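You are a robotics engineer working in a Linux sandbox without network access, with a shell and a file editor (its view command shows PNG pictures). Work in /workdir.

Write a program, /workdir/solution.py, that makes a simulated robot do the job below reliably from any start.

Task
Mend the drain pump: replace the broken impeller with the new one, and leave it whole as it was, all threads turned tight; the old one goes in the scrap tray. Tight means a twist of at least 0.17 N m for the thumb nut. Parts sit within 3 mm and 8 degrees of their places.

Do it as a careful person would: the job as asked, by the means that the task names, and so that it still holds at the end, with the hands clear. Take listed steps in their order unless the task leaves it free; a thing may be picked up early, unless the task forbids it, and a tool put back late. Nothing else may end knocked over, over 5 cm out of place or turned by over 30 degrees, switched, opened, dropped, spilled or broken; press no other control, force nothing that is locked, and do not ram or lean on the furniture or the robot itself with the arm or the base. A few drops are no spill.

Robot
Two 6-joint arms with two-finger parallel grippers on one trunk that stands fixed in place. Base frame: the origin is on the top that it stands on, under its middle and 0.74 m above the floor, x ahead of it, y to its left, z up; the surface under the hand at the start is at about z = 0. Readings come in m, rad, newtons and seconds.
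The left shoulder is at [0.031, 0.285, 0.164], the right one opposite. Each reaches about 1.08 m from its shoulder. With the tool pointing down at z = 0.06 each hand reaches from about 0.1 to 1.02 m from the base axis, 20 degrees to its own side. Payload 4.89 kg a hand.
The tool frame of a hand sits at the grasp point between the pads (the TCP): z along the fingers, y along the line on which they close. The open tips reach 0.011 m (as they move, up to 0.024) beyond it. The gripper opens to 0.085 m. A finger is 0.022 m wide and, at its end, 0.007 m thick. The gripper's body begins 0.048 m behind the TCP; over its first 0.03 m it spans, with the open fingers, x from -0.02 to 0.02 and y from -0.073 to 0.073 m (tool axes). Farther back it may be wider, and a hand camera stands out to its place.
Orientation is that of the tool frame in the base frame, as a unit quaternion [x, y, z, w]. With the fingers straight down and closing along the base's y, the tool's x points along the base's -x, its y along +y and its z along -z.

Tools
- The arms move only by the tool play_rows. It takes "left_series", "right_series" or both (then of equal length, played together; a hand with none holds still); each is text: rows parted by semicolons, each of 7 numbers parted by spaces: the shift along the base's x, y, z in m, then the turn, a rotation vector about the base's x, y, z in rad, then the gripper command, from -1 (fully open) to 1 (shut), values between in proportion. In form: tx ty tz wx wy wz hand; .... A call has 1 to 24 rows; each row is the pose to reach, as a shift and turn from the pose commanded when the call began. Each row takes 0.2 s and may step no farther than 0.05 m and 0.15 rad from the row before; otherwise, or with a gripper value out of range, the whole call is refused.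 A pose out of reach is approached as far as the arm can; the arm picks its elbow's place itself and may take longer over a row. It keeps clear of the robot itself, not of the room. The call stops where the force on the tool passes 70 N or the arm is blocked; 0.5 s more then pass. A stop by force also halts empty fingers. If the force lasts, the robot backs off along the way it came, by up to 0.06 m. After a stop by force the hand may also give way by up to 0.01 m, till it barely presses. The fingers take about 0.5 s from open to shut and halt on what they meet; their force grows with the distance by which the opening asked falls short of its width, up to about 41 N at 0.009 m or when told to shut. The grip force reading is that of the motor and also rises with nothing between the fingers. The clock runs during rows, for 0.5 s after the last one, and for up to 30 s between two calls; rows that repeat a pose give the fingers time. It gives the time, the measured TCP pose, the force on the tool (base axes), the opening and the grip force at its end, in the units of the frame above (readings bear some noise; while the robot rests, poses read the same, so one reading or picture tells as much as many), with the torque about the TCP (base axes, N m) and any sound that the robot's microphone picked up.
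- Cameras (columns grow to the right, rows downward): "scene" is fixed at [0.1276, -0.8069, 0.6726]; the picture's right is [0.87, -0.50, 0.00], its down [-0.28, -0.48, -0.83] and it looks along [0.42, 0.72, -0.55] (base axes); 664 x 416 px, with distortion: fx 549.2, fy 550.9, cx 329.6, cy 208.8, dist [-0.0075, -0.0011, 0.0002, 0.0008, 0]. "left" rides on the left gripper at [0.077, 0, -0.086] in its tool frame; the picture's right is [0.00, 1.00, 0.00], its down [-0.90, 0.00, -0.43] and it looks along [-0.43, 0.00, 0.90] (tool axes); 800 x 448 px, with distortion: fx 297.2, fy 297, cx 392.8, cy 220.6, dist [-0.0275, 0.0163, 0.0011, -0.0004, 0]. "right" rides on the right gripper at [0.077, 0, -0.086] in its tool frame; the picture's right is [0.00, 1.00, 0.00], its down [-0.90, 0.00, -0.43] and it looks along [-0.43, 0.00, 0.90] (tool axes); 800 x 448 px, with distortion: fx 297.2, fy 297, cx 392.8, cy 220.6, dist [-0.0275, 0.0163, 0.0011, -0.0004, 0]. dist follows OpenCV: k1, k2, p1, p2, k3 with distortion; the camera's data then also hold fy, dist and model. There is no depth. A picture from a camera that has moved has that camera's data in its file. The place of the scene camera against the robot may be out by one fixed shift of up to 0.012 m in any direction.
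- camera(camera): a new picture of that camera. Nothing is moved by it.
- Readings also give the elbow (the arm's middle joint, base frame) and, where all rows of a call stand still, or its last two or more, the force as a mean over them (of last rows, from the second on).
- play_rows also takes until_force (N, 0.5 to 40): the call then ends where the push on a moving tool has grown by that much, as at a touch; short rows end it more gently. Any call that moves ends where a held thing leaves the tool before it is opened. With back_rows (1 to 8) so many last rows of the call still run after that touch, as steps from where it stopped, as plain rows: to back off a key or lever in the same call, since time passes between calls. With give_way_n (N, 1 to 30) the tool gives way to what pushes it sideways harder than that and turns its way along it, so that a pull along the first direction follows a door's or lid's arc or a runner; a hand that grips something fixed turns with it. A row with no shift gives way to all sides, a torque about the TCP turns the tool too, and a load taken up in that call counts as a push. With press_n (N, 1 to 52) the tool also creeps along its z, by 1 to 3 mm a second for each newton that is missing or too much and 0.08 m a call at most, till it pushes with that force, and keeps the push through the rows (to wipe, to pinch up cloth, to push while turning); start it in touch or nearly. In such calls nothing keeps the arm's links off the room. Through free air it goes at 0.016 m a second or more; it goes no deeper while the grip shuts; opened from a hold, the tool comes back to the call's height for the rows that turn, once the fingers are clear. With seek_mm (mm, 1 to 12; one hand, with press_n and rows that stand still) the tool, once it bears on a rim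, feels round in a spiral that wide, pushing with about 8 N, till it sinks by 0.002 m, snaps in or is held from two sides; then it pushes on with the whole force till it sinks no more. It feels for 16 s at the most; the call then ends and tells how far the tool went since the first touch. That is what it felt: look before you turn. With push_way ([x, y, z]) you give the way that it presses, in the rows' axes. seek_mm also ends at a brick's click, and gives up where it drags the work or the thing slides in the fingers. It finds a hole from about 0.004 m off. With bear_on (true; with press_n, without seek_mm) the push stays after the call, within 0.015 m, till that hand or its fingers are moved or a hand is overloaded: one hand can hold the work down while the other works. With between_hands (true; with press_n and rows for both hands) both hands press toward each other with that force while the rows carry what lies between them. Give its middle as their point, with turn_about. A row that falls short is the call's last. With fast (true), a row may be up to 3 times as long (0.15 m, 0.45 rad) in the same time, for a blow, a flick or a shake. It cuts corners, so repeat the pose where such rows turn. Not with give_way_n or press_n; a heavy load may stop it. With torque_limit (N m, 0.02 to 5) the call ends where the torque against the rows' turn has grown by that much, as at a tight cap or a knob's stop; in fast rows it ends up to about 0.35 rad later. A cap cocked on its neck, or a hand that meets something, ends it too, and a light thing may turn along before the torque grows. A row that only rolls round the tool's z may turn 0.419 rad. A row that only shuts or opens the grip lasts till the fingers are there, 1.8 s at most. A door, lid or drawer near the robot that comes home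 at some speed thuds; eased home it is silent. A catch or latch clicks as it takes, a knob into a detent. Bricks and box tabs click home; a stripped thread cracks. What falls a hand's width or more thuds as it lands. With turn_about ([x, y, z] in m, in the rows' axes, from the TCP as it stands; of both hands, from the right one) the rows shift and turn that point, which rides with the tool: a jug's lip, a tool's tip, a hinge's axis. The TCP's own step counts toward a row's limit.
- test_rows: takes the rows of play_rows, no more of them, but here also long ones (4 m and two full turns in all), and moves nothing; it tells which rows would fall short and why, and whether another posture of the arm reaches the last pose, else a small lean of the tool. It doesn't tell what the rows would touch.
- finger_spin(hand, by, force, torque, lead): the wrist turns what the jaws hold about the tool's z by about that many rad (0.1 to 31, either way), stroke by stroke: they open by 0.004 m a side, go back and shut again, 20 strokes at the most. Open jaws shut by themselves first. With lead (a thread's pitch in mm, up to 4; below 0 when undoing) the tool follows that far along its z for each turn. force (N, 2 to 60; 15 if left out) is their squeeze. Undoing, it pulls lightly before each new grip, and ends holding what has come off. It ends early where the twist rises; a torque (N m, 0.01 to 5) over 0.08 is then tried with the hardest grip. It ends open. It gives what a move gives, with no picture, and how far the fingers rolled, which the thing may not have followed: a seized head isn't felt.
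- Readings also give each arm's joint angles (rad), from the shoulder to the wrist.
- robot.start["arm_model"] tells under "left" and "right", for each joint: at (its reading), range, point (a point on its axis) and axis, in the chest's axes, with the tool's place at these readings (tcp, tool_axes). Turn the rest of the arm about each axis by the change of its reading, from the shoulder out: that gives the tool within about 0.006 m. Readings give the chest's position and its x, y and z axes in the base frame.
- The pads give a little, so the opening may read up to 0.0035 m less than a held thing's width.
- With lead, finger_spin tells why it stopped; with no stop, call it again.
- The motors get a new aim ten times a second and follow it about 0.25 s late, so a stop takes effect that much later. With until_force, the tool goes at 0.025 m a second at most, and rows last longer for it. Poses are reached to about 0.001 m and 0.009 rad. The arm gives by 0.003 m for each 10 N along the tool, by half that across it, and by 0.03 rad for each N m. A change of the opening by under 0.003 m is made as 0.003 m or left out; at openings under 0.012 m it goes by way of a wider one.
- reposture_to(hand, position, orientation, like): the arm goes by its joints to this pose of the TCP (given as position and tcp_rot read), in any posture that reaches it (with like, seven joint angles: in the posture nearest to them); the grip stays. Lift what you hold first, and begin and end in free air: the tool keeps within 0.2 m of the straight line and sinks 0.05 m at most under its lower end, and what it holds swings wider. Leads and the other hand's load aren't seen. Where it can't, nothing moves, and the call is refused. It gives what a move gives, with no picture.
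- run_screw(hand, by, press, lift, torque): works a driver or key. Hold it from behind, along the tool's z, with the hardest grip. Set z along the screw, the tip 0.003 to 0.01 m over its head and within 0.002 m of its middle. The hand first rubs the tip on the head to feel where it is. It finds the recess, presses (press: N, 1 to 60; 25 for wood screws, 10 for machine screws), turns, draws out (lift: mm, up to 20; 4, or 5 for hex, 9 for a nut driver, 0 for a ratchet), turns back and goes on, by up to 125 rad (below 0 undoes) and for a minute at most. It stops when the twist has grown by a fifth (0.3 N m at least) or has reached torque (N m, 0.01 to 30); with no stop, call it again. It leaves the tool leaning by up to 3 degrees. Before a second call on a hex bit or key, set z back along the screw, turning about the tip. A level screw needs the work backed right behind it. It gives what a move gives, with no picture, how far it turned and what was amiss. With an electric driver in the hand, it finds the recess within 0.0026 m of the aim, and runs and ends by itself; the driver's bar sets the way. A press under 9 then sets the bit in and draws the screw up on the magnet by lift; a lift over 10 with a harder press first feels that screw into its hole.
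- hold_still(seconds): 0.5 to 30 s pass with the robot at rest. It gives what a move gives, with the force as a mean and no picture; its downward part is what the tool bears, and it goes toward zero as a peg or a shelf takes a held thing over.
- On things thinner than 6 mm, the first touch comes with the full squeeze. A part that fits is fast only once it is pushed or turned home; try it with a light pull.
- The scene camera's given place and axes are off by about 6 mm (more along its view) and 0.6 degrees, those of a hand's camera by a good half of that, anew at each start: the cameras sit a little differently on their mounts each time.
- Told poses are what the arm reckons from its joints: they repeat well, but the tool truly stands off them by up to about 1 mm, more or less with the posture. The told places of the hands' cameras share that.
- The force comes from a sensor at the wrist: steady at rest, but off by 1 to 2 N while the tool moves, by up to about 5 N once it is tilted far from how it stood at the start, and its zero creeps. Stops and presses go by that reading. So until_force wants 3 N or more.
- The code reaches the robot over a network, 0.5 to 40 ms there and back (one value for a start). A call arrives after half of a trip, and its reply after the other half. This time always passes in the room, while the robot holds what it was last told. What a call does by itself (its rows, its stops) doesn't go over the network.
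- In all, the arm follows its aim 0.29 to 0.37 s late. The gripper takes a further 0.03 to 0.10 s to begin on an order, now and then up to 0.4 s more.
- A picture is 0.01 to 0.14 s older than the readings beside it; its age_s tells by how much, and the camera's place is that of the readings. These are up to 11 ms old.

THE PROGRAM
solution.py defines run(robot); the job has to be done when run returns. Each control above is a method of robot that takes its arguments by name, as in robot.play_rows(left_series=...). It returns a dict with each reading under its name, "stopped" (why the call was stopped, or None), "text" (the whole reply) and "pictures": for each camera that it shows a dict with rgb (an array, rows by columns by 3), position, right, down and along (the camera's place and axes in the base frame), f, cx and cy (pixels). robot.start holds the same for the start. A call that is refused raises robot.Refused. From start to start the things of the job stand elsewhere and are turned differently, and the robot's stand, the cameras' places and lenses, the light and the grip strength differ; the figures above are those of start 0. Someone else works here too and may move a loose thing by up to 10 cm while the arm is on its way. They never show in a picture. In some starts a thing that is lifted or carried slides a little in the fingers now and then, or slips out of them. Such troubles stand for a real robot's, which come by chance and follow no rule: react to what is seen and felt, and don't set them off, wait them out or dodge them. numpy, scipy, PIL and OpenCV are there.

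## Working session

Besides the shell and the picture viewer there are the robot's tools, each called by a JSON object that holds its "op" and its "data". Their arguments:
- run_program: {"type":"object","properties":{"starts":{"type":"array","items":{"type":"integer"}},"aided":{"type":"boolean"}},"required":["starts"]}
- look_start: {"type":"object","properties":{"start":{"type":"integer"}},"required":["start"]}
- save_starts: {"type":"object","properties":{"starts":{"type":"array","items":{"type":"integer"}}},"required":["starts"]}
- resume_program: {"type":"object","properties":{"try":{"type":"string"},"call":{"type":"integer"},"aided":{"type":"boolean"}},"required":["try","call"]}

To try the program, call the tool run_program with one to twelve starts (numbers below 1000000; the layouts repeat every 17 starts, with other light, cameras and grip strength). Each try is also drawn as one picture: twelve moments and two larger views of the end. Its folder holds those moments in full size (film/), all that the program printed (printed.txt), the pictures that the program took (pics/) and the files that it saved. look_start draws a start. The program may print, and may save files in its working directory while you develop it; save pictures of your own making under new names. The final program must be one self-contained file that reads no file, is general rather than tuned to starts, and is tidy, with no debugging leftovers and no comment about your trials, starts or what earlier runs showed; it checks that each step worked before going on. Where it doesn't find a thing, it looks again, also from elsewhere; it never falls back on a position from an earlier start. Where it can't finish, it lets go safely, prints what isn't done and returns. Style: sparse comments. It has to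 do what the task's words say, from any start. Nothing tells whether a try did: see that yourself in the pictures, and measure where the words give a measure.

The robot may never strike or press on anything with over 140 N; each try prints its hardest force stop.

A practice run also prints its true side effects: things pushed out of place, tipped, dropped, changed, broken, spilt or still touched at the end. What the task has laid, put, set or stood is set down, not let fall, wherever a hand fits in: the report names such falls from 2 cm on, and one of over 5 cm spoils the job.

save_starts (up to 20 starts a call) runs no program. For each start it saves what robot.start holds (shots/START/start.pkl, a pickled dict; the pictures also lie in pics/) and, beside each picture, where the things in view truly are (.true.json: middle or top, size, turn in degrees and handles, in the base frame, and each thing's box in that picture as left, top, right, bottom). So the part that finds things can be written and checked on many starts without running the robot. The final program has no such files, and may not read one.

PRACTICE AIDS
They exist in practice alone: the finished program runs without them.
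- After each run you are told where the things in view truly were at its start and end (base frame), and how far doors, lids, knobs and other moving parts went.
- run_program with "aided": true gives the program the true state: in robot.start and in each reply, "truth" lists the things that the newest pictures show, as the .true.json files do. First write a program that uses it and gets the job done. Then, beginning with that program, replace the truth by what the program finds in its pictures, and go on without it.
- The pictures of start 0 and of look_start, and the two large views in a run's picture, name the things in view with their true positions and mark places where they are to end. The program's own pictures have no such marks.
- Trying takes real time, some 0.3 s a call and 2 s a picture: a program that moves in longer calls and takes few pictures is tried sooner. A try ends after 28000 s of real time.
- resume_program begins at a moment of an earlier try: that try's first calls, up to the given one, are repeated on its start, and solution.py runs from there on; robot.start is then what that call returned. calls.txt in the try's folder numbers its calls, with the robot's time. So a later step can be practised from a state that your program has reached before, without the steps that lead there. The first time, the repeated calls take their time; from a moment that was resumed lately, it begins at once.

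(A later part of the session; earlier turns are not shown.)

```bash
cd /workdir && sed -n 380,720p src/e_job.py
```

```text
            for y in np.arange(-0.335, 0.34, 0.015):
                pose = upright(*self.pump((x, y, 0)), yaw)
                if ((underside + (x, y) < BOARD[0]).any() or (underside + (x, y) > BOARD[1]).any()
                        or any(np.linalg.norm(pose.p[:2] - base) < near for base, near in ARM_BASES)):
                    continue
                room = others.query(pose(part.cloud)[:, :2])[0].min()
                merit = 20 * min(room, 0.036) - np.hypot(x + 0.12, y - part.aside)
                if merit > most:
                    best, most = pose, merit
        return best

    def set_down(self, part, target):
        """Lower the held part onto the target. False if something was in the way."""
        aim = self.carry_aim(target)
        self.go(aim + 0.025 * HIGHER)
        self.hand.feel(aim + 0.008 * HIGHER, step=4 * MM) and self.hand.feel(aim - 0.006 * HIGHER)
        self.check_grip()
        if self.hand.aim[2] > aim[2] + 4 * MM:
            self.follow_slide(self.look())
            if (self.hand.tool @ part.in_hand)(part.cloud)[:, 2].min() > target.p[2] + 4 * MM:
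                return False
        self.let_go()
        part.pose = upright(*part.pose.p[:2], target.p[2], part.pose.yaw)
        return True

    def park(self, part):
        shunned, place = [], self.free_place(part)
        for _ in range(6):
            self.travel(self.carry_aim(place))
            view = self.look()
            self.note_moves(view)
            self.follow_slide(view)
            before, place = place, self.free_place(part, shunned)
            if np.linalg.norm(place.p - before.p) < 5 * MM:
                if self.set_down(part, place):
                    return
                shunned.append(place(part.cloud))
                place = self.free_place(part, shunned)
        raise Stuck(f"there is no free place for the {part.name}")

    def scrap(self, part):
        for _ in range(6):
            if self.tray.pose is None:
                self.search(self.tray)
            places = [upright(*self.tray.pose.raised(TRAY_FLOOR).p, k * PI / 6) for k in range(12)]
            aim = self.roomiest(part, [self.carry_aim(place) for place in places])
            self.travel(aim)
            view = self.look()
            self.follow_slide(view)
            if not self.spot(view, self.tray, self.tray.pose.p, (0.12, 0.12)):
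                self.tray.pose = None
            elif np.linalg.norm(self.tray.pose.p[:2] - aim[:2]) < 0.012:
                yaw = (tool_pose(aim) @ part.in_hand).yaw
                if self.set_down(part, upright(*self.tray.pose.raised(TRAY_FLOOR).p, yaw)):
                    self.travel(self.hand.aim)
                    view = self.look()
                    if self.spot(view, self.tray, self.tray.pose.p, (0.12, 0.12)) and self.in_tray(part.pose.p):
                        return
                    raise Again("the broken impeller is not in the tray")
        raise Stuck("the broken impeller could not be laid in the tray")

    def seat_pose(self, part):
        seat = self.pump @ part.seat
        if part is self.plate:
            seat.p[:2] += 0.4 * (self.housing.pose.p - seat.p)[:2]
        if part in self.nuts:
            seat = seat.raised(THREAD)
        return self.handy(part, seat)

    def insert(self, part):
        """Lower the held part onto its seat, and keep hold of it."""
        hand = self.hand
        lead_in = part.lead_in - (THREAD if part in self.nuts else 0)
        for _ in range(3):
            self.travel(self.carry_aim(self.seat_pose(part)))
            view = self.look()
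            self.follow_slide(view)
            if not self.measure_pump([view]):
                self.find_pump()
                continue
            if part.in_hand.tilt < PI - 0.08:
                break
            self.go(self.carry_aim(self.seat_pose(part)) + (lead_in + 0.012) * HIGHER)
            self.follow_slide(self.look())
            aim = self.carry_aim(self.seat_pose(part))
            hand.catch_up()
            self.go(aim + (lead_in + 0.004) * HIGHER)
            for _ in range(3):
                hand.feel(np.r_[hand.aim[:2], aim[2] - 5 * MM, hand.aim[3:]])
                self.check_grip()
                if hand.aim[2] < aim[2] + 2.5 * MM:
                    return
                hand.press(10, seek_mm=3)
                hand.press(1)
                self.check_grip()
            hand.feel(hand.aim + (lead_in + 0.004) * HIGHER, 12, 3 * MM)
        self.park(part)
        raise Again(f"the {part.name} would not go onto its seat")

    def leave_seated(self, part):
        self.let_go()
        seat = self.pump @ part.seat
        part.pose = upright(*seat.raised(THREAD * (part in self.nuts)).p, part.pose.yaw)
        part.seated = True
        self.travel(self.hand.aim)
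        if not self.sighted(part):
            part.pose, part.seated = None, False
            raise Again(f"the {part.name} does not sit on the pump")

    def fit_part(self, part):
        self.insert(part)
        self.leave_seated(part)

    def fit_impeller(self, part):
        hand = self.hand
        self.insert(part)
        for force in (30, 42, 52):
            hand.press(force, rows=12)
            hand.press(1)
            start = hand.aim.copy()
            if not hand.feel(start + 6 * MM * HIGHER, 3.5, 1 * MM):
                self.leave_seated(part)
                return
            hand.feel(start - 2 * MM * HIGHER)
        raise Stuck("the new impeller does not snap onto the shaft")

    # ------------------------------------------------------------ the broken impeller

    def helper_aims(self):
        """The left hand's way in from the side, to where its fingertips bear on the motor's rim."""
        lean = np.array([0, -0.85, self.pump.yaw - PI / 2])
        axes = tool_pose(np.r_[0, 0, 0, lean]).R
        touch = self.pump((0, 0.022, 0.07)) - axes @ (0.011, 0, 0.019)
        return [plumb(self.pump((0, 0.34, 0.26)), lean[2]), np.r_[self.pump((0, 0.17, 0.19)), lean],
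                np.r_[touch - 0.08 * axes[:, 2] + 0.015 * UP, lean], np.r_[touch + 0.015 * UP, lean], np.r_[touch, lean]]

    def clear_helpers_way(self):
        for _ in range(3):
            self.travel(plumb(self.pump((-0.02, 0.06, 0)), 0))
            view = self.look()
            if not self.measure_pump([view]):
                self.find_pump()
                continue
            self.note_moves(view)
            tool = tool_pose(self.helper_aims()[-1])
            in_the_way = [p for p in self.standing(self.tray) if not p.seated
                          and distances_from_hand(tool, 0.06, p.pose(p.cloud)).min() < 4 * MM]
            if not in_the_way:
                return
            self.bring(in_the_way[0], self.park)
        raise Stuck("there is no room to hold the motor down")

    def pull_impeller(self):
        part, hand, helper = self.old, self.hand, self.helper
        self.clear_helpers_way()
        self.travel(plumb(self.pump((0, -0.06, 0)), self.pump.yaw + PI / 2))
        *way, touch = self.helper_aims()
        rest = helper.aim.copy()
        try:
            if not all(helper.move(aim, 0.06, step) for aim, step in zip(way, (0.04, 0.04, 0.04, 0.01))):
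                raise Again("the left hand did not reach the motor")
            if helper.feel(touch - 0.01 * HIGHER, step=3 * MM) or abs(helper.aim[2] - touch[2]) > 6 * MM:
                raise Again("the left hand missed the motor's rim")
            helper.press(45, rows=8, push_way=[0, 0, -1], bear_on=True)
            self.grasp(part)
            self.hold(part)
            hand.move(hand.aim + 0.034 * HIGHER, step=1.5 * MM)
            if abs(hand.gap - part.width) > 2.5 * MM:
                self.held = None
                raise Again("the fingers slid off the broken impeller")
            part.seated = False
        finally:
            helper.press(1, push_way=[0, 0, -1])
            for aim in (*way[::-1], rest):
                helper.move(aim) or helper.move(aim)

    # ------------------------------------------------------------ the thumb nuts

    def screw(self, nut, angle):
        """Turn the gripped nut, stroke by stroke; above zero drives it down."""
        hand, way = self.hand, -np.sign(angle)
        left = abs(angle)
        while left > 1e-3:
            room = STROKE - way * (hand.aim[5] - hand.middle_yaw)
            if room < min(left, 0.5):
                hand.regrip(hand.middle_yaw - way * STROKE, nut.opening)
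                room = 2 * STROKE
            turn = min(left, room)
            rise = way * turn / (2 * PI) * PITCH
            if abs(hand.gap - nut.width) > 2.5 * MM or not hand.play(hand.rolling(way * turn, rise, 0.0)):
                hand.set_opening(nut.opening)
                raise Again(f"the {nut.name} could not be turned")
            nut.pose, left = nut.pose.raised(rise), left - turn

    def nut_height(self, nut):
        return nut.pose.p[2] - (self.pump @ nut.seat).p[2]

    def unscrew(self, nut):
        self.grasp(nut)
        self.screw(nut, -2 * PI * (max(THREAD - self.nut_height(nut), 0) / PITCH + 0.6))
        for _ in range(4):
            nut.pose = (self.pump @ nut.seat).raised(THREAD)
            self.hand.regrip(0.0, nut.opening)
            nut.in_hand, self.held = self.hand.tool.inverse() @ nut.pose, nut
            start = self.hand.aim.copy()
            if self.lift(nut):
                return
            self.held = None
            self.hand.set_opening(nut.opening)
            self.hand.move(start - 1.5 * MM * HIGHER)
            self.hand.set_opening(0)
            self.screw(nut, -2 * PI * 1.6)
        self.hand.set_opening(nut.opening)
        raise Stuck(f"the {nut.name} does not come off")

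    def run_down(self, nut):
        """Screw the nut on until it is just short of the plate; alone it would cock the plate."""
        hand = self.hand
        for _ in range(4):
            nut.pose = (self.pump @ nut.seat).raised(THREAD)
            self.grasp(nut)
            hand.regrip(hand.middle_yaw + STROKE, nut.opening)
            hand.move(hand.aim - 0.5 * MM * HIGHER)
            self.screw(nut, 2 * STROKE)
            start = hand.aim.copy()
            caught = not hand.feel(start + 4 * MM * HIGHER, 3.5, 1 * MM)
            if caught:
                hand.set_opening(nut.opening)
                hand.move(start)
                hand.set_opening(0)
                self.screw(nut, 2 * PI * (self.nut_height(nut) - 0.3 * MM) / PITCH)
                hand.set_opening(nut.opening)
                return
            hand.feel(start)
            hand.set_opening(nut.opening)
        raise Stuck(f"the {nut.name} does not take the thread")

    def tighten(self, nut, torque):
        """Turn in small steps until the twist is reached. Gives the angle that this took."""
        hand = self.hand
        nut.pose = self.pump @ nut.seat
        self.grasp(nut)
        hand.regrip(hand.middle_yaw + STROKE, nut.opening)
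        zero, step, turned = hand.read("moment")[2], 0.1, 0.0
        while turned < 16:
            self.screw(nut, step)
            turned += step
            twist = hand.read("moment")[2] - zero
            if twist >= torque:
                hand.set_opening(nut.opening)
                return turned
            step = np.clip((torque - twist) / 0.6, 0.06, 0.3)
        hand.set_opening(nut.opening)
        raise Stuck(f"the {nut.name} does not get tight")

    def tighten_both(self):
        self.tighten(self.nuts[1], 0.4 * TIGHT)
        for k in range(8):
            if self.tighten(self.nuts[k % 2], TIGHT * (0.7 if k == 0 else 1)) < 0.35 and k > 1:
                return
        raise Stuck("the nuts do not stay tight")

    # ------------------------------------------------------------ the whole job

    def make_room(self):
        for hand in (self.helper, self.hand):
            hand.move(np.r_[hand.aim[:2], max(hand.aim[2], 0.39), hand.aim[3:]])
        self.helper.move(plumb((0.4, 0.5, 0.35), 0))

    def survey(self):
        self.make_room()
        for part in (self.housing, self.plate, *self.nuts):
            part.seated = True
        self.calibrate()
        self.search(self.tray)
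        self.search(self.new)

    def open_pump(self):
        self.bring(self.plate, self.park)
        self.bring(self.housing, self.park)
        self.old.pose, self.old.seated = self.pump @ self.old.seat, True

    def inspect(self):
        for part in (self.housing, self.plate, *self.nuts):
            part.pose = self.pump @ part.seat
        views = []
        for yaw in (PI / 2, 0):
            self.travel(plumb(self.pump.p, self.pump.yaw + yaw))
            views.append(self.look())
        if not self.measure_pump(views) or not all(self.sits(views[-1], p) for p in (self.housing, self.plate, *self.nuts)):
            raise Stuck("the pump does not look whole")

    def fit_nut(self, nut):
        self.fit_part(nut)
        self.run_down(nut)

    def steps(self):
        return [("find the pump, the tray and the new impeller", lambda: persist(self.survey, 3)),
                ("take off the thumb nuts", lambda: [self.bring(nut, self.park) for nut in self.nuts]),
                ("take off the plate and the housing", self.open_pump),
                ("put the broken impeller in the tray", lambda: self.bring(self.old, self.scrap)),
                ("press on the new impeller", lambda: self.bring(self.new, self.fit_impeller)),
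                ("put back the housing", lambda: self.bring(self.housing, self.fit_part)),
                ("put back the plate", lambda: self.bring(self.plate, self.fit_part)),
                ("screw on the thumb nuts", lambda: [self.bring(nut, self.fit_nut) for nut in self.nuts]),
                ("tighten the thumb nuts", lambda: persist(self.tighten_both, 3)),
                ("check the whole pump", lambda: persist(self.inspect, 3))]

    def withdraw(self):
        try:
            if self.held:
                self.park(self.held)
        except (Stuck, Again):
            if self.held:
                for x, y, z in ((*self.hand.aim[:2], 0.22), self.pump((-0.11, 0, 0.21))):
                    self.hand.move(np.r_[x, y, z, self.hand.aim[3:]])
                self.hand.feel(np.r_[self.hand.aim[:2], 0, self.hand.aim[3:]], step=4 * MM)
                self.let_go()
        if self.hand.opening == 0:
            self.hand.set_opening(self.hand.gap + 0.01)
        self.hand.move(np.r_[self.hand.aim[:2], 0.32, self.hand.aim[3:]])


def run(robot):
    job = Job(robot)
    steps = job.steps()
    try:
        while steps:
            steps[0][1]()
            steps.pop(0)
        print("The pump is mended.")
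    except (Stuck, Again, robot.Refused) as trouble:
        print(f"Stopped: {trouble}. Not done: {'; '.join(name for name, _ in steps)}.")
    job.withdraw()
```

```bash
cd /workdir && cat dev/hooks.py dev/rv.py dev/resume.py dev/sum.sh dev/show.sh dev/mont.py; ls runs | tail -30; cat start0/pics/000_scene.true.json 2>/dev/null | head -50; ls shots | head -30
```

```text
# ======== development hooks
import pickle, functools, traceback
def _f(a, k=1000, n=1): return '[' + ' '.join(f'{v * k:.{n}f}' for v in np.ravel(a)) + ']'
def _p(p): return 'None' if p is None else f'{_f(p.p)} yaw {np.degrees(p.yaw):.1f} tilt {np.degrees(p.tilt):.1f}'
_S = dict(n=0, calls=0, t=0, depth=0)
_print = print
def _log(*a):
    with open('log.txt', 'a') as f: _print(f"[{_S['t']:.0f}s c{_S['calls']}]" + ' ' * _S['depth'], *a, file=f)
def print(*a): _print(f"[{_S['t']:.0f}s c{_S['calls']}]", *a); _log('!!', *a)
_play = Hand.play
def play(self, steps, **o):
    r = _play(self, steps, **o); _S['calls'] += 1; _S['t'] = self.reply['time_s']
    std = ('time_s', 'left_', 'right_', 'chest', 'text', 'pictures', 'truth', 'stopped', 'right joints', 'left joints')
    extra = {k: v for k, v in self.reply.items() if not k.startswith(std)}
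    m = self.measured()
    _log(f"~{self.side[0]} n={len(steps)} {o or ''} to {_f(steps[-1][0][:3])} {_f(steps[-1][0][3:], 57.3)} err {_f((m - steps[-1][0])[:3])} {_f((m - steps[-1][0])[3:], 57.3)} F{_f(self.read('ft_force'), 1)} Mz {self.read('moment')[2]} gap {self.gap * 1000:.1f}", '' if r else 'NOT ' + str(self.reply['stopped'])[:110], extra or '')
    return r
Hand.play = play
def look(self):
    r = self.robot.camera(camera='right'); pic = r['pictures']['right']; _S['n'] += 1; _S['calls'] += 1
    v = View(pic, self.hand.tool, self.hand.gap, self.mount)
    d = dict(pic={k: x for k, x in pic.items() if k != 'rgb'}, p=self.hand.read('position'), q=self.hand.read('tcp_rot'), gap=self.hand.gap, truth=r.get('truth'), mount=(self.mount.p, self.mount.R),
             pump=self.pump and (self.pump.p, self.pump.R), held=self.held and (self.held.name, self.held.in_hand.p, self.held.in_hand.R), parts={p.name: (p.pose.p, p.pose.R, p.seated) for p in self.parts if p.pose is not None}, mat=self.mat_tint,
             helper=(self.helper.tool.p, self.helper.tool.R, self.helper.gap))
    pickle.dump(d, open(f"v{_S['n']:03d}.pkl", 'wb')); cv2.imwrite(f"v{_S['n']:03d}.png", pic['rgb'][..., ::-1])
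    T = [f"{t['name']} {_f(t['centre'], n=0)} {t.get('yaw')}/{t.get('tilt')}" for t in r.get('truth') or [] if 'centre' in t and t['name'] not in ('pump leaflet', 'teal t-shirt')]
    if self.held:
        for t in r.get('truth') or []:
            if t['name'].split()[-1] == self.held.name.split()[-1] and 'centre' in t and np.linalg.norm(np.array(t['centre']) - v.tool.p) < 0.07:
                _log('HELD', t['name'], _f(v.tool.inverse()(t['centre'])), 'tilt', t['tilt'], 'yaw', t['yaw'])
    for t in r.get('truth') or []:
        if 'centre' in t and t['name'] in ('new impeller', 'scrap tray', 'pump motor', 'clamp plate', 'pump housing'):
            was = _S.setdefault('was', {}).get(t['name']); h = self.held and t['name'].split()[-1] == self.held.name.split()[-1]
            if was and not h and not was[1] and np.linalg.norm(np.array(t['centre']) - was[0]) > 0.006: _log('MOVED', t['name'], was[0], '->', t['centre'], t['yaw'], t['tilt'])
            _S['was'][t['name']] = (t['centre'], h)
    _log(f"LOOK v{_S['n']:03d}", *(['| T:', '; '.join(T)] if T else []))
    return v
Bench.look = look
_support = View.support
def support(self, *a, **k):
    r = _support(self, *a, **k); _S.setdefault('sup', []).append(round(r, 2)); return r
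View.support = support
def _trace(cls, name, quiet=False):
    f = getattr(cls, name)
    def g(self, *a, **k):
        part = next((x for x in a if isinstance(x, Part)), self.held if name == 'follow_slide' else None)
        if not quiet: _log('>', name, part.name if part else '')
        _S['depth'] += 1; _S['sup'] = []
        try: r = f(self, *a, **k)
        finally: _S['depth'] -= 1
        if quiet:
            s = f"= {name} {part.name if part else ''} -> {r if isinstance(r, (bool, np.bool_, float)) else ''} sup {_S['sup']} "
            if name == 'measure_pump': s += _p(self.pump) + ' ' + ' '.join(f"{p.name[:7]}{_f((self.pump.inverse() @ p.pose).p - p.seat.p)}{np.degrees(p.pose.yaw):.1f}" for p in self.standing() if p.seated)
            elif name in ('hold', 'follow_slide'): s += f"in hand {_f(part.in_hand.p)} {_f(Rotation.from_matrix(part.in_hand.R @ DOWN).as_rotvec(), 57.3)}"
            elif part: s += _p(part.pose)
            _log(s)
        return r
    setattr(cls, name, g)
for _n in ('grasp', 'park', 'scrap', 'insert', 'unscrew', 'run_down', 'tighten', 'pull_impeller', 'search', 'calibrate', 'set_down', 'lift', 'fit_impeller', 'inspect', 'find_pump'):
    _trace(Job, _n)
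for _n in ('spot', 'measure_pump', 'sits', 'hold', 'follow_slide'):
    _trace(Job, _n, True)
# helpers to replay saved views with the current sources
import sys, pickle, glob
for f in sorted(glob.glob('/workdir/src/*.py')): exec(compile(open(f).read(), f, 'exec'))
_vt = open('/workdir/dev/vt.py').read(); exec(_vt[_vt.index('def draw'):_vt.index('def six')])
class Fake:
    def __init__(s, d):
        hq = Rotation.from_matrix(d['helper'][1]).as_quat()
        s.start = {'right_position': d['p'], 'right_tcp_rot': d['q'], 'right_finger_gap': d['gap'], 'right_finger_force': 0, 'right_joint angles': [0.6] + [0] * 6,
                   'left_position': d['helper'][0], 'left_tcp_rot': hq, 'left_finger_gap': d['helper'][2], 'left_finger_force': 0, 'left_joint angles': [0] * 7}
def load(f):
    d = pickle.load(open(f, 'rb')); job = Job(Fake(d))
    job.mount, job.mat_tint = Pose(*d['mount']), d['mat']; job.pump = d['pump'] and Pose(*d['pump'])
    for p in job.parts:
        if p.name in d['parts']: p.pose, p.seated = Pose(*d['parts'][p.name][:2]), d['parts'][p.name][2]
        if d['held'] and d['held'][0] == p.name: job.held, p.in_hand = p, Pose(*d['held'][1:])
    rgb = cv2.imread(f[:-3] + 'png')[..., ::-1].copy()
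    v = View(dict(d['pic'], rgb=rgb), job.hand.tool, d['gap'], job.mount); v.raw, v.d = rgb, d
    return job, v
def F(a, k=1000, n=1): return '[' + ' '.join(f'{x * k:.{n}f}' for x in np.ravel(a)) + ']'
# resume.py RUN VIEW body.py : solution.py that restores the job's state from a saved view and runs body(job)
import sys, pickle, subprocess, numpy as np
run, view, body = sys.argv[1:4]
subprocess.run(['/workdir/build.sh'], stdout=subprocess.DEVNULL)
d = pickle.load(open(f'/workdir/runs/{run}/v{int(view):03d}.pkl', 'rb'))
L = lambda t: [x.tolist() if isinstance(x, np.ndarray) else x if isinstance(x, str) else bool(x) for x in t]
state = dict(mount=L(d['mount']), pump=L(d['pump']), held=d['held'] and L(d['held']), parts={k: L(v) for k, v in d['parts'].items()}, mat=d['mat'].tolist())
open('/workdir/solution.py', 'a').write(f'''

_STATE = {state!r}
def restore(robot):
    job = Job(robot); s = _STATE
    job.mount, job.pump, job.mat_tint = Pose(*s['mount']), Pose(*s['pump']), np.array(s['mat'])
    for p in job.parts:
        if p.name in s['parts']: p.pose, p.seated = Pose(*s['parts'][p.name][:2]), s['parts'][p.name][2]
        if s['held'] and s['held'][0] == p.name: job.held, p.in_hand = p, Pose(*s['held'][1:])
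    return job
def finish(job, first):
    steps = job.steps()[first:]
    try:
        while steps:
            steps[0][1](); steps.pop(0)
        print("The pump is mended.")
    except (Stuck, Again) as trouble:
        print(f"Stopped: {{trouble}}. Not done: {{len(steps)}}")
    job.withdraw()
''' + open(body).read())
#!/bin/bash
# sum.sh 018: troubles of every run of a batch
for d in /workdir/runs/$1_start*; do echo "== $(basename $d)"; /workdir/dev/show.sh $(basename $d) | grep -E "MOVED|!!|left the tool|seek_mm|-> False" | grep -vE "follow_slide|~l " | sed 's/ to \[.*NOT/ NOT/' | cut -c1-${2:-170} | head -${3:-12}; done
#!/bin/bash
# show.sh rundir [from to]: condensed log
f=/workdir/runs/$1/log.txt; [ -f $f ] || f=/workdir/runs/$1/printed.txt
awk -v a=${2:-0} -v b=${3:-9999} '{c=$2; gsub(/[c\]]/,"",c); if (c+0>=a && c+0<=b) print}' $f | sed 's/ *{"[a-z]* joints allow[^}]*}//; s/, "[a-z]* joints allow[^}]*}/}/; s/ | T:.*//; s/stopped in row \([0-9]*\) ([a-z]* hand): /r\1 /; s/the force on the tool changed.*/force/'
import sys
from PIL import Image
# usage: mont.py out cols scale file[:l,t,r,b] ...
out,cols,sc=sys.argv[1],int(sys.argv[2]),float(sys.argv[3])
ims=[]
for a in sys.argv[4:]:
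    f,*c=a.split(':'); im=Image.open(f).convert('RGB')
    if c: im=im.crop(tuple(int(v) for v in c[0].split(',')))
    ims.append(im.resize((int(im.width*sc),int(im.height*sc)),Image.BICUBIC))
w=max(i.width for i in ims);h=max(i.height for i in ims)
W=Image.new('RGB',(w*cols,h*((len(ims)+cols-1)//cols)))
for k,i in enumerate(ims): W.paste(i,(w*(k%cols),h*(k//cols)))
W.save(out)
014_start1
014_start2
015_start0
015_start1
015_start11
015_start13
015_start14
015_start16
015_start3
015_start4
015_start5
015_start6
015_start7
015_start8
016_start0
016_start11
016_start4
016_start5
017_start4
018_start0
018_start1
018_start2
018_start3
018_start4
018_start6
018_start7
018_start8
019_start0
020_start0
021_start0
0
1
10
11
12
13
14
15
16
2
3
4
5
6
7
8
9
```

View /workdir/start0/pics/000_scene.png

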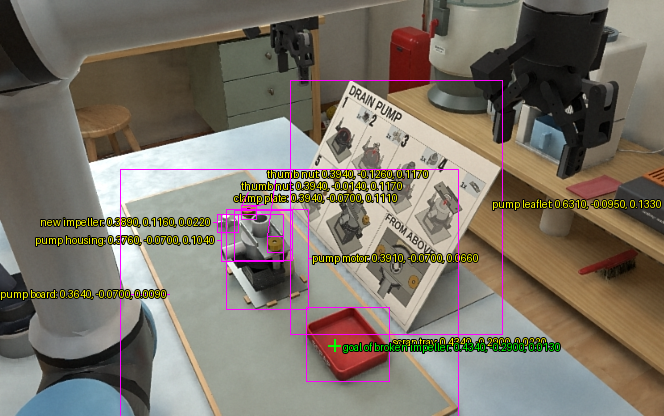

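```bash
cd /workdir && python dev/mont.py /tmp/m.png 2 1 runs/018_start0/v001.png runs/018_start0/v009.png runs/018_start0/v025.png runs/018_start0/v027.png; dev/show.sh 018_start0 0 60 | cut -c1-200
```

```text
[2s c1] ~l n=4  to [580.2 170.0 390.0] [-0.1 -0.1 0.1] err [-0.6 0.1 -0.3] [-0.0 0.0 0.0] F[-0.3 0.0 -0.4] Mz 0.0 gap 85.3  
[2s c2] ~r n=2  to [574.9 -442.9 390.0] [0.0 0.0 0.0] err [0.0 -0.1 -0.8] [0.0 0.0 0.0] F[0.1 0.5 -0.4] Mz 0.0 gap 85.3  
[5s c3] ~l n=11  to [400.0 500.0 350.0] [0.0 0.0 0.0] err [-0.4 -0.2 -0.2] [-0.1 -0.1 0.1] F[0.4 -0.3 0.3] Mz -0.02 gap 85.3  
[5s c3] > calibrate 
[5s c3]  > find_pump 
[9s c4]   ~r n=13  to [360.0 -50.0 390.0] [0.0 0.0 0.0] err [-0.2 0.5 -0.6] [-0.1 0.0 0.0] F[0.0 -0.4 0.7] Mz 0.0 gap 85.3  
[10s c5]   ~r n=4  to [360.0 -50.0 309.0] [0.0 0.0 0.0] err [-0.3 0.3 -0.7] [0.0 0.0 0.0] F[-0.4 0.7 0.7] Mz 0.0 gap 85.3  
[10s c6]   LOOK v001
[15s c7]  ~r n=13  to [393.7 -71.8 199.0] [0.0 0.0 -90.0] err [-0.2 0.1 -0.8] [0.2 -0.2 -0.1] F[-0.1 0.6 0.5] Mz 0.0 gap 85.3  
[15s c8]  LOOK v002
[18s c9]  ~r n=14  to [423.7 -71.8 209.0] [0.0 25.8 0.0] err [-0.0 0.0 -0.2] [0.0 -0.0 0.1] F[1.7 0.6 0.5] Mz 0.02 gap 85.3  
[18s c10]  LOOK v003
[21s c11]  ~r n=9  to [353.7 -71.8 184.0] [0.0 -28.6 0.0] err [-0.1 -0.6 0.0] [0.1 0.0 0.0] F[-2.9 0.6 0.6] Mz -0.02 gap 85.3  
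[21s c12]  LOOK v004
[22s c13]  ~r n=5  to [393.7 -71.8 199.0] [0.0 0.0 0.0] err [-0.2 -0.2 -0.3] [-0.1 0.0 0.0] F[-0.6 0.1 -0.6] Mz 0.0 gap 85.3  
[22s c14]  LOOK v005
[26s c15]  ~r n=13  to [393.7 -71.8 199.0] [0.0 0.0 90.0] err [-0.2 -0.2 -0.6] [0.2 0.0 -0.2] F[-0.1 0.6 0.3] Mz 0.0 gap 85.3  
[26s c16]  LOOK v006
[29s c17]  ~r n=13  to [393.7 -71.8 199.0] [0.0 0.0 180.0] err [0.1 -0.2 -0.8] [0.1 -0.1 0.1] F[-0.5 0.0 0.0] Mz -0.01 gap 85.3  
[29s c18]  LOOK v007
[29s c18]  = measure_pump  -> True sup [0.64, 0.73, 0.75, 0.72, 0.72, 0.73, 0.67] [393.6 -69.5 8.6] yaw -0.1 tilt 0.0 housing[0.0 -0.0 -0.0]-0.1 clamp p[-0.1 -0.1 0.0]-0.2 right t[0.0 0.0 0.0]-0.1 lef
[29s c18] > search scrap tray
[31s c19]  ~r n=4  to [393.7 -71.8 288.6] [0.0 0.0 180.0] err [0.1 -0.2 -0.1] [0.1 -0.1 0.0] F[0.1 0.5 0.1] Mz -0.01 gap 85.3  
[36s c20]  ~r n=21  to [367.3 -69.8 288.6] [0.0 0.0 22.5] err [-0.5 -0.2 -0.8] [-0.1 -0.1 0.1] F[0.2 0.5 -0.1] Mz 0.0 gap 85.3  
[38s c21]  ~r n=4  to [363.6 -69.5 288.6] [0.0 0.0 0.0] err [-0.3 0.3 -0.8] [-0.2 -0.1 0.2] F[-0.1 0.3 0.1] Mz -0.01 gap 85.3  
[38s c22]  LOOK v008
[38s c22]  = spot scrap tray -> True sup [0.48, 0.43, 0.33, 0.31, 0.21, 0.21] [430.3 -288.7 8.6] yaw 89.7 tilt 0.0
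[38s c22] > search new impeller
[38s c23]  LOOK v009
[38s c23]  = spot new impeller -> True sup [0.73, 0.33, 0.19, 0.2, 0.28, 0.21] [387.8 116.1 8.6] yaw 68.4 tilt 0.0
[38s c23] > unscrew right thumb nut
[38s c23]  > grasp right thumb nut
[40s c24]   ~r n=3  to [393.5 -125.5 288.6] [0.0 0.0 -0.1] err [-0.1 -0.3 -0.1] [-0.1 -0.1 -0.3] F[-0.7 0.8 0.2] Mz 0.0 gap 85.3  
[42s c25]   ~r n=4  to [393.5 -125.5 208.6] [0.0 0.0 -0.1] err [-0.3 -0.6 -0.6] [-0.1 -0.1 -0.3] F[0.1 0.0 0.8] Mz 0.01 gap 85.3  
[42s c26]   LOOK v010
[42s c26]   = measure_pump  -> True sup [0.71] [393.8 -69.4 8.6] yaw -0.1 tilt 0.0 housing[-0.2 -0.1 -0.0]-0.3 clamp p[-0.2 -0.0 0.0]-0.1 right t[0.0 0.0 0.0]-0.1 left th[0.0 0.0 0.0]-0.1
[42s c26]   = sits right thumb nut -> True sup [0.75] [393.7 -125.4 108.6] yaw -0.1 tilt 0.0
[43s c27]   ~r n=3  to [393.7 -125.4 159.9] [0.0 0.0 -0.1] err [-0.4 -0.5 -0.2] [-0.1 -0.1 -0.2] F[-0.1 0.1 0.9] Mz 0.0 gap 34.6  
[43s c28]   LOOK v011
[43s c28]   = measure_pump  -> True sup [0.7] [394.1 -69.3 8.6] yaw -0.1 tilt 0.0 housing[-0.1 -0.1 0.0]-0.2 clamp p[-0.0 0.1 0.0]-0.1 right t[0.0 -0.0 0.0]-0.1 left th[0.0 0.0 0.0]-0.1
[43s c28]   = sits right thumb nut -> True sup [0.62] [394.1 -125.3 108.6] yaw -0.1 tilt 0.0
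[44s c29]   ~r n=2  to [394.1 -125.3 151.9] [0.0 0.0 -0.1] err [-0.1 0.4 -0.6] [0.1 0.3 0.4] F[0.0 0.3 0.6] Mz 0.01 gap 34.6  
[46s c30]   ~r n=5 {'until_force': 6} to [394.1 -125.3 136.1] [0.0 0.0 -0.1] err [-0.2 0.2 -0.6] [0.1 0.3 0.4] F[0.0 0.3 0.4] Mz 0.0 gap 34.6  
[47s c31]   ~r n=2  to [394.1 -125.3 136.1] [0.0 0.0 -0.1] err [0.1 -0.2 -0.6] [0.0 0.3 0.4] F[-0.3 -1.7 1.1] Mz 0.04 gap 24.8  
[49s c32]  ~r n=8  to [394.1 -125.3 136.6] [0.0 0.0 173.9] err [-0.4 -0.1 -0.6] [-0.0 0.3 0.4] F[-2.0 -3.4 1.7] Mz -0.02 gap 24.8  
[55s c33]  ~r n=18  to [394.1 -125.3 136.6] [0.0 0.0 -126.1] err [-0.2 0.5 -0.1] [0.3 -0.0 -0.1] F[0.2 -0.7 0.2] Mz -0.02 gap 24.8  
[58s c34]  ~r n=13  to [394.1 -125.3 137.4] [0.0 0.0 174.1] err [0.4 -0.2 -0.1] [0.3 0.1 0.0] F[-0.7 0.6 0.9] Mz -0.02 gap 24.8  
[63s c35]  ~r n=18  to [394.1 -125.3 137.4] [0.0 0.0 -126.0] err [0.0 -0.1 -0.3] [-0.0 0.2 0.4] F[-0.9 1.1 0.4] Mz -0.04 gap 24.8  
[66s c36]  ~r n=13  to [394.1 -125.3 138.2] [0.0 0.0 174.2] err [0.1 -0.3 -0.5] [-0.0 0.2 0.1] F[-0.4 1.2 0.1] Mz -0.02 gap 24.8  
[71s c37]  ~r n=18  to [394.1 -125.3 138.2] [0.0 0.0 -126.2] err [-0.2 -0.2 -0.6] [0.2 -0.1 0.1] F[0.0 0.0 1.0] Mz -0.01 gap 24.8  
[74s c38]  ~r n=13  to [394.1 -125.3 139.1] [0.0 0.0 174.0] err [0.1 0.0 -0.3] [0.2 0.1 0.1] F[-0.5 0.6 0.3] Mz -0.02 gap 24.8  
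[79s c39]  ~r n=18  to [394.1 -125.3 139.1] [0.0 0.0 -126.1] err [0.0 0.1 -0.3] [0.3 -0.0 0.1] F[-1.0 1.3 1.2] Mz 0.01 gap 24.8  
[82s c40]  ~r n=13  to [394.1 -125.3 139.9] [0.0 0.0 174.1] err [0.1 -0.4 -0.5] [0.2 0.0 0.3] F[-0.5 0.9 0.6] Mz -0.03 gap 24.8  
[87s c41]  ~r n=18  to [394.1 -125.3 139.9] [0.0 0.0 -126.1] err [0.0 -0.3 -0.6] [0.0 0.0 0.1] F[-0.7 1.1 0.7] Mz 0.01 gap 24.8  
[90s c42]  ~r n=13  to [394.1 -125.3 140.8] [0.0 0.0 174.1] err [0.1 0.1 -0.5] [0.0 0.0 0.4] F[0.2 0.1 0.1] Mz -0.03 gap 24.8  
[95s c43]  ~r n=18  to [394.1 -125.3 140.8] [0.0 0.0 -126.2] err [0.0 0.2 -0.6] [-0.1 0.2 0.1] F[-0.8 0.9 0.7] Mz 0.0 gap 24.8  
[98s c44]  ~r n=13  to [394.1 -125.3 141.6] [0.0 0.0 174.0] err [0.1 -0.1 -0.5] [-0.0 0.1 0.1] F[-0.4 0.5 0.1] Mz -0.02 gap 24.8  
[103s c45]  ~r n=18  to [394.1 -125.3 141.6] [0.0 0.0 -126.2] err [0.1 0.1 -0.5] [-0.0 0.2 0.5] F[-1.4 0.8 0.3] Mz 0.01 gap 24.8  
[106s c46]  ~r n=13  to [394.1 -125.3 142.4] [0.0 0.0 174.0] err [0.2 0.2 -0.8] [-0.0 0.2 0.1] F[-0.7 0.2 0.1] Mz -0.01 gap 24.8  
[112s c47]  ~r n=18  to [394.1 -125.3 142.4] [0.0 0.0 -126.1] err [0.5 0.3 -0.4] [-0.1 -0.1 0.1] F[0.1 0.1 -0.2] Mz 0.0 gap 24.8  
[114s c48]  ~r n=6  to [394.1 -125.3 142.8] [0.0 0.0 10.3] err [-0.2 0.0 -0.7] [0.1 0.2 0.3] F[0.0 0.0 0.2] Mz 0.0 gap 24.8  
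[116s c49]  ~r n=6  to [394.1 -125.3 142.8] [0.0 0.0 0.0] err [-0.1 0.1 -0.7] [0.1 0.2 0.3] F[0.0 0.6 0.9] Mz 0.0 gap 24.5  
[116s c49]  > lift right thumb nut
[118s c50]   ~r n=8 {'until_force': 6} to [394.1 -125.3 160.8] [0.0 0.0 0.0] err [-0.1 0.2 -0.6] [0.1 0.2 0.3] F[0.3 0.1 -0.5] Mz -0.01 gap 24.5  
[118s c50] > park right thumb nut
[119s c51]  ~r n=3  to [394.1 -125.3 208.6] [0.0 0.0 0.0] err [-0.6 0.1 -0.3] [0.1 0.2 0.3] F[0.0 -0.2 -1.0] Mz -0.01 gap 24.5  
[121s c52]  ~r n=5  to [264.0 -104.0 208.6] [0.1 0.2 0.3] err [-0.0 0.0 -0.1] [0.2 0.1 0.5] F[0.2 0.5 -0.4] Mz 0.0 gap 24.5  
[121s c53]  HELD thumb nut [-0.1 -0.1 19.5] tilt 0 yaw 163.0
[121s c53]  LOOK v012
[121s c53]  = follow_slide right thumb nut -> True sup [0.78, 0.77, 0.32, 0.3, 0.76, 0.71, 0.51, 0.78, 0.66] in hand [-0.4 0.2 27.5] [0.1 -0.5 0.4]
[121s c53]  > set_down right thumb nut
[123s c54]   ~r n=5  to [263.9 -104.4 61.1] [0.1 0.5 0.3] err [0.4 0.1 -0.8] [0.2 -0.2 0.5] F[-0.2 -0.1 0.3] Mz 0.0 gap 24.5  
[124s c55]   ~r n=6 {'until_force': 5.0} to [263.9 -104.4 44.1] [0.1 0.5 0.3] err [0.3 -0.1 -0.7] [0.2 -0.2 0.5] F[-0.3 -0.5 0.0] Mz 0.0 gap 24.5  
[126s c56]   ~r n=8 {'until_force': 5.0} to [263.9 -104.4 30.1] [0.1 0.5 0.3] err [0.3 0.0 6.0] [0.2 -0.2 0.5] F[0.4 -0.2 1.5] Mz 0.0 gap 24.5 NOT r6 force
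[128s c57]   ~r n=2  to [264.2 -104.4 36.1] [0.3 0.3 0.8] err [0.1 0.0 0.0] [0.1 0.3 0.0] F[0.6 0.0 1.2] Mz 0.01 gap 33.8  
[129s c58]   ~r n=3  to [264.2 -104.4 66.1] [0.3 0.3 0.8] err [0.1 -0.2 0.2] [0.1 0.3 0.0] F[-0.2 -0.3 0.2] Mz 0.0 gap 33.8  
[129s c58] > unscrew left thumb nut
[129s c58]  > grasp left thumb nut
[130s c59]   ~r n=5  to [264.2 -104.4 208.6] [0.3 0.3 0.8] err [0.1 0.2 0.2] [0.1 0.3 0.0] F[-0.8 0.0 -0.5] Mz 0.0 gap 33.8  
[132s c60]   ~r n=5  to [394.2 -13.3 208.6] [0.0 0.0 -0.1] err [0.4 0.2 0.4] [-0.0 0.2 -0.0] F[-0.8 -0.4 0.2] Mz 0.01 gap 33.8  
```

View /tmp/m.png

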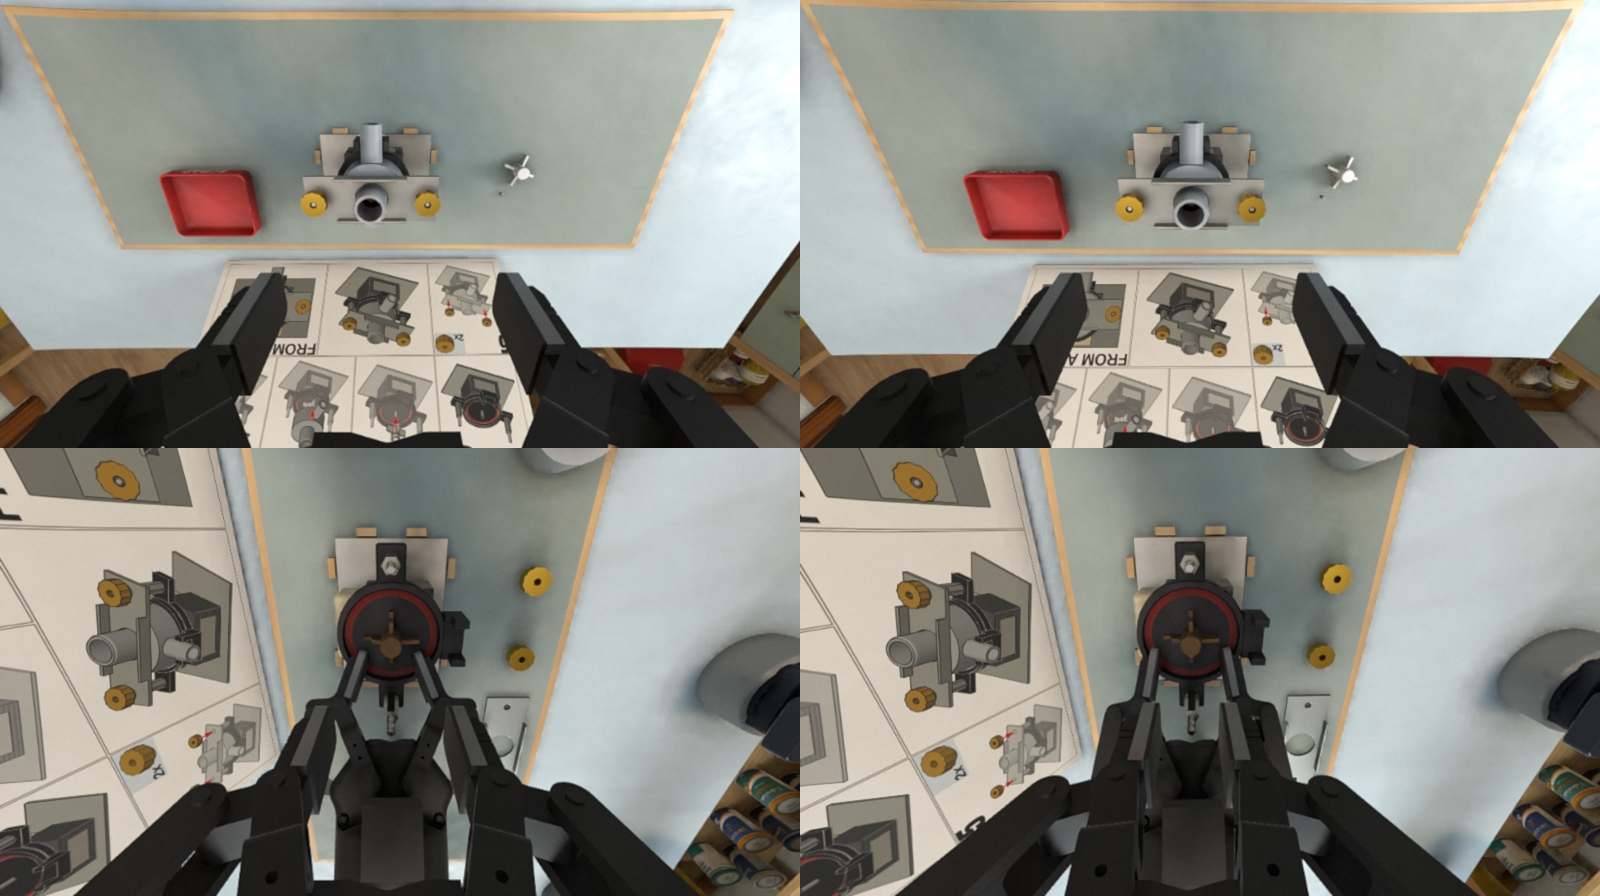

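```bash
cd /workdir && ls -t dev/e*.py | head -3; cat $(ls -t dev/e*.py | head -1); dev/show.sh 021_start0 | cut -c1-210 | head -50; for s in 0 1 2 3 7; do dev/show.sh 018_start$s | grep -A1 -E "> lift (clamp|housing|new)" | grep -oE "lift.*|F\[[^]]*\]" | tr '\n' ' '; echo; done
```

```text
dev/e13.py
dev/e12.py
dev/e11.py
def run(robot):
    A, L = Arm(robot, 'right'), Arm(robot, 'left')
    L.move([L.p[0], L.p[1], 0.40], quiet=True); L.move([0.40, 0.50, 0.35], quiet=True)
    A.move([A.p[0], A.p[1], max(A.p[2], 0.38)], quiet=True)
    A.move([0.36, -0.07, 0.34], 0, quiet=True); A.move([0.36, -0.07, 0.30], quiet=True)
    T = {t['name']: t for t in A.snap('over')['truth'] if 'centre' in t}
    x, y = T['clamp plate']['centre'][:2]
    for n, yaw in (('c0', 0), ('c90', np.pi / 2), ('c180', np.pi), ('cm90', -np.pi / 2)):
        A.move([x, y, 0.2], yaw, quiet=True); A.snap(n)
    A.move([x + 0.03, y, 0.21], 0, pitch=-0.45, quiet=True); A.snap('cup')
    A.move([x - 0.04, y, 0.18], 0, pitch=0.5, quiet=True); A.snap('cob')
    A.move([x, y, 0.2], 0, pitch=0, quiet=True)
    x, y = T['new impeller']['centre'][:2]
    A.move([x, y, 0.2], quiet=True); A.snap('i_high')
    A.move([x, y, 0.09], g=grip_cmd(0.04), quiet=True); A.snap('i0')
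    A.move([x, y, 0.2], quiet=True)
    x, y = T['scrap tray']['centre'][:2]
    A.move([x, y, 0.2], quiet=True); A.snap('tray')
[0s c0] > grasp right thumb nut
[282s c1]  ~r n=9  to [264.5 -104.0 208.6] [0.0 0.0 30.4] err [0.2 -0.4 0.5] [-0.0 -0.1 0.2] F[0.5 0.9 0.3] Mz -0.01 gap 47.5  
[282s c2]  LOOK v001
[282s c2]  = spot right thumb nut -> True sup [0.8, 0.23, 0.4, 0.32, 0.23, 0.27, 0.8] [263.6 -104.2 8.6] yaw -0.0 tilt 0.0
[283s c3]  ~r n=2  to [263.6 -104.2 208.6] [0.0 0.0 30.0] err [-0.2 -0.4 0.4] [0.0 0.0 0.3] F[0.4 0.8 0.5] Mz -0.01 gap 47.5  
[285s c4]  ~r n=5  to [263.6 -104.2 59.9] [0.0 0.0 30.0] err [0.5 -0.5 0.1] [0.0 0.0 0.3] F[-0.4 0.1 1.0] Mz 0.0 gap 33.5  
[285s c5]  LOOK v002
[285s c5]  = spot right thumb nut -> True sup [0.77, 0.21, 0.21, 0.09, 0.19, 0.25, 0.77] [264.6 -103.6 8.6] yaw -0.0 tilt 0.0
[286s c6]  ~r n=2  to [264.6 -103.6 51.9] [0.0 0.0 30.0] err [-0.9 0.3 0.5] [0.0 0.0 0.3] F[0.0 0.1 0.8] Mz -0.01 gap 33.5  
[288s c7]  ~r n=5 {'until_force': 6} to [264.6 -103.6 36.1] [0.0 0.0 30.0] err [-0.3 0.4 0.0] [0.0 0.0 0.3] F[0.2 0.6 0.1] Mz 0.0 gap 33.5  
[289s c8]  ~r n=2  to [264.6 -103.6 36.1] [0.0 0.0 30.0] err [-0.4 0.4 0.1] [0.0 0.0 -0.3] F[-0.2 -0.1 0.9] Mz 0.0 gap 24.1  
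[289s c9]  LOOK v003
[289s c9] = hold right thumb nut ->  sup [] in hand [-0.0 0.1 27.6] [0.0 0.0 29.7]
[289s c9] > lift right thumb nut
[290s c10]  ~r n=3 {'until_force': 6} to [264.6 -103.6 40.1] [0.0 0.0 30.0] err [-0.5 0.6 0.1] [0.0 0.0 -0.3] F[-0.1 -0.2 -0.5] Mz 0.0 gap 24.1  
[291s c11] ~r n=2  to [264.6 -103.6 76.5] [0.0 0.0 30.0] err [-0.7 0.2 0.9] [0.0 0.0 -0.3] F[-0.4 0.7 -0.6] Mz -0.01 gap 24.1  
[292s c12] ~r n=4  to [270.0 -190.0 76.5] [0.0 0.0 30.0] err [-0.2 0.4 0.5] [0.0 0.0 -0.3] F[0.0 1.0 -0.1] Mz -0.01 gap 24.1  
[294s c13] ~r n=5  to [270.0 -90.0 76.5] [0.0 0.0 30.0] err [-0.5 0.9 0.1] [0.2 -0.1 -0.3] F[0.2 0.0 0.6] Mz 0.0 gap 33.8  
[296s c14] ~r n=5  to [270.0 -90.0 228.6] [0.0 0.0 30.0] err [-0.5 0.6 0.7] [0.3 -0.1 -0.3] F[0.0 0.8 -0.2] Mz -0.01 gap 33.8  
[297s c15] ~r n=5  to [270.0 -120.0 228.6] [0.0 0.0 0.0] err [0.0 0.3 0.4] [0.3 0.2 0.0] F[-0.2 1.0 0.4] Mz -0.02 gap 33.8  
[297s c15] > grasp right thumb nut
[301s c16]  ~r n=13  to [269.0 -150.0 228.6] [0.0 0.0 90.0] err [0.0 0.6 -0.2] [-0.0 -0.2 -0.0] F[0.3 0.7 0.9] Mz 0.0 gap 33.8  
[302s c17]  ~r n=2  to [269.0 -150.0 208.6] [0.0 0.0 90.0] err [-0.6 -0.4 0.3] [0.0 -0.2 -0.2] F[0.0 0.1 0.0] Mz 0.0 gap 33.8  
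[302s c18]  LOOK v004
[302s c18]  = spot right thumb nut -> True sup [0.78, 0.43, 0.25, 0.39, 0.29, 0.31, 0.77] [268.8 -150.1 8.6] yaw -0.0 tilt 0.0
[304s c19]  ~r n=5  to [268.8 -150.1 59.9] [0.0 0.0 90.0] err [-0.6 -0.3 0.2] [0.0 -0.2 -0.0] F[0.2 -0.1 0.7] Mz -0.01 gap 33.8  
[304s c20]  LOOK v005
[304s c20]  = spot right thumb nut -> True sup [0.76, 0.17, 0.21, 0.21, 0.14, 0.29, 0.75] [269.0 -149.2 8.6] yaw -0.0 tilt 0.0
[305s c21]  ~r n=2  to [269.0 -149.2 51.9] [0.0 0.0 90.0] err [0.2 0.1 -0.1] [0.2 0.3 -0.0] F[0.9 0.5 0.4] Mz 0.0 gap 33.8  
[306s c22]  ~r n=5 {'until_force': 6} to [269.0 -149.2 36.1] [0.0 0.0 90.0] err [0.2 0.6 0.0] [0.2 0.3 -0.0] F[-0.1 0.3 0.3] Mz 0.0 gap 33.8  
[308s c23]  ~r n=2  to [269.0 -149.2 36.1] [0.0 0.0 90.0] err [0.2 0.6 0.1] [0.2 0.3 -0.0] F[-0.2 0.5 0.5] Mz 0.0 gap 24.8  
[308s c24]  LOOK v006
[308s c24] = hold right thumb nut ->  sup [] in hand [0.0 0.2 27.6] [-0.1 -0.4 90.0]
[308s c24] > lift right thumb nut
[309s c25]  ~r n=3 {'until_force': 6} to [269.0 -149.2 40.1] [0.0 0.0 90.0] err [-0.0 0.6 -0.3] [0.2 0.3 -0.0] F[0.4 0.5 0.0] Mz -0.02 gap 24.8  
[310s c26] ~r n=4  to [269.0 -149.2 156.5] [0.0 0.0 90.0] err [0.1 0.0 -0.1] [0.3 0.3 -0.2] F[0.1 0.7 -0.6] Mz -0.01 gap 24.8  
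[311s c27] ~r n=2  to [270.0 -120.0 156.5] [0.0 0.0 90.0] err [0.2 0.8 -0.3] [0.2 0.3 -0.0] F[0.0 -0.4 0.1] Mz -0.01 gap 24.8  
[313s c28] ~r n=5  to [270.0 -120.0 156.5] [0.0 0.0 90.0] err [0.2 0.7 -0.3] [0.2 0.3 -0.2] F[-0.2 -0.4 0.7] Mz -0.01 gap 34.6  {'heard': 'thud'}
[314s c29] ~r n=3  to [270.0 -120.0 228.6] [0.0 0.0 90.0] err [0.0 0.3 0.3] [0.2 0.3 -0.2] F[-0.2 0.1 -0.4] Mz -0.01 gap 34.6  
[318s c30] ~r n=13  to [270.0 -120.0 228.6] [0.0 0.0 -0.0] err [-0.1 0.3 0.0] [0.1 0.3 0.0] F[0.2 0.5 -0.2] Mz -0.01 gap 34.6  
[318s c30] !! right thumb nut h0.04 v0.1: tilt 0 d [-1 -30]; h0.12 v0.0: tilt 180 d [-40 1]
[318s c30] > grasp new impeller
[320s c31]  ~r n=8  to [387.8 116.1 228.6] [0.0 0.0 -21.6] err [0.4 0.8 -0.1] [0.2 0.2 -0.2] F[-0.2 0.2 0.2] Mz 0.0 gap 34.6  
[321s c32]  ~r n=2  to [387.8 116.1 208.6] [0.0 0.0 -21.6] err [0.2 0.1 0.1] [0.3 0.2 -0.2] F[-0.6 0.8 0.3] Mz -0.01 gap 34.6  
[321s c33]  LOOK v007
[321s c33]  = spot new impeller -> True sup [0.83, 0.18, 0.32, 0.38, 0.13, 0.21, 0.83] [388.1 116.5 8.6] yaw 69.2 tilt 0.0
[322s c34]  ~r n=2  to [388.1 116.5 208.6] [0.0 0.0 -20.8] err [0.5 0.3 -0.2] [0.3 0.2 -0.0] F[-0.3 0.4 0.2] Mz -0.01 gap 34.6  
[324s c35]  ~r n=5  to [388.1 116.5 70.3] [0.0 0.0 -20.8] err [0.5 -0.1 0.1] [0.3 0.2 -0.0] F[0.0 -0.1 0.8] Mz 0.0 gap 26.3  
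[324s c36]  LOOK v008
[324s c36]  = spot new impeller -> True sup [0.43, 0.19, 0.12, 0.07, 0.16, 0.12, 0.72] [388.7 116.4 8.6] yaw 69.2 tilt 0.0
lift clamp plate F[-0.1 0.0 -0.9] lift housing F[0.3 -0.3 -0.3] lift new impeller F[-0.7 -0.2 -0.3] lift housing F[-0.1 0.7 -1.2] lift clamp plate F[-0.1 -0.1 -0.8] 
lift clamp plate F[-0.4 0.0 -1.3] lift housing F[-0.4 0.0 -0.8] lift new impeller F[-0.1 -0.3 0.0] lift housing F[-0.2 0.0 -0.9] lift clamp plate F[-0.1 -0.2 -0.8] 
lift clamp plate F[0.0 0.3 -0.7] lift housing F[-0.3 -0.1 -0.7] lift new impeller F[0.3 0.2 0.3] lift housing F[-0.3 -0.2 -0.2] lift clamp plate F[-0.5 0.6 -0.9] 
lift clamp plate F[-0.2 -0.5 -1.1] lift housing F[-0.3 -0.2 -0.7] lift new impeller F[0.0 -0.2 0.1] lift housing F[-0.1 -0.2 -0.7] lift clamp plate F[-0.1 -0.1 -0.6] 
lift clamp plate F[0.3 0.0 -1.0] lift housing F[-0.2 0.0 -1.2] lift new impeller F[-0.1 0.4 -0.1] lift housing F[0.0 0.1 -0.6] lift clamp plate F[0.1 -0.3 -1.3] 
```

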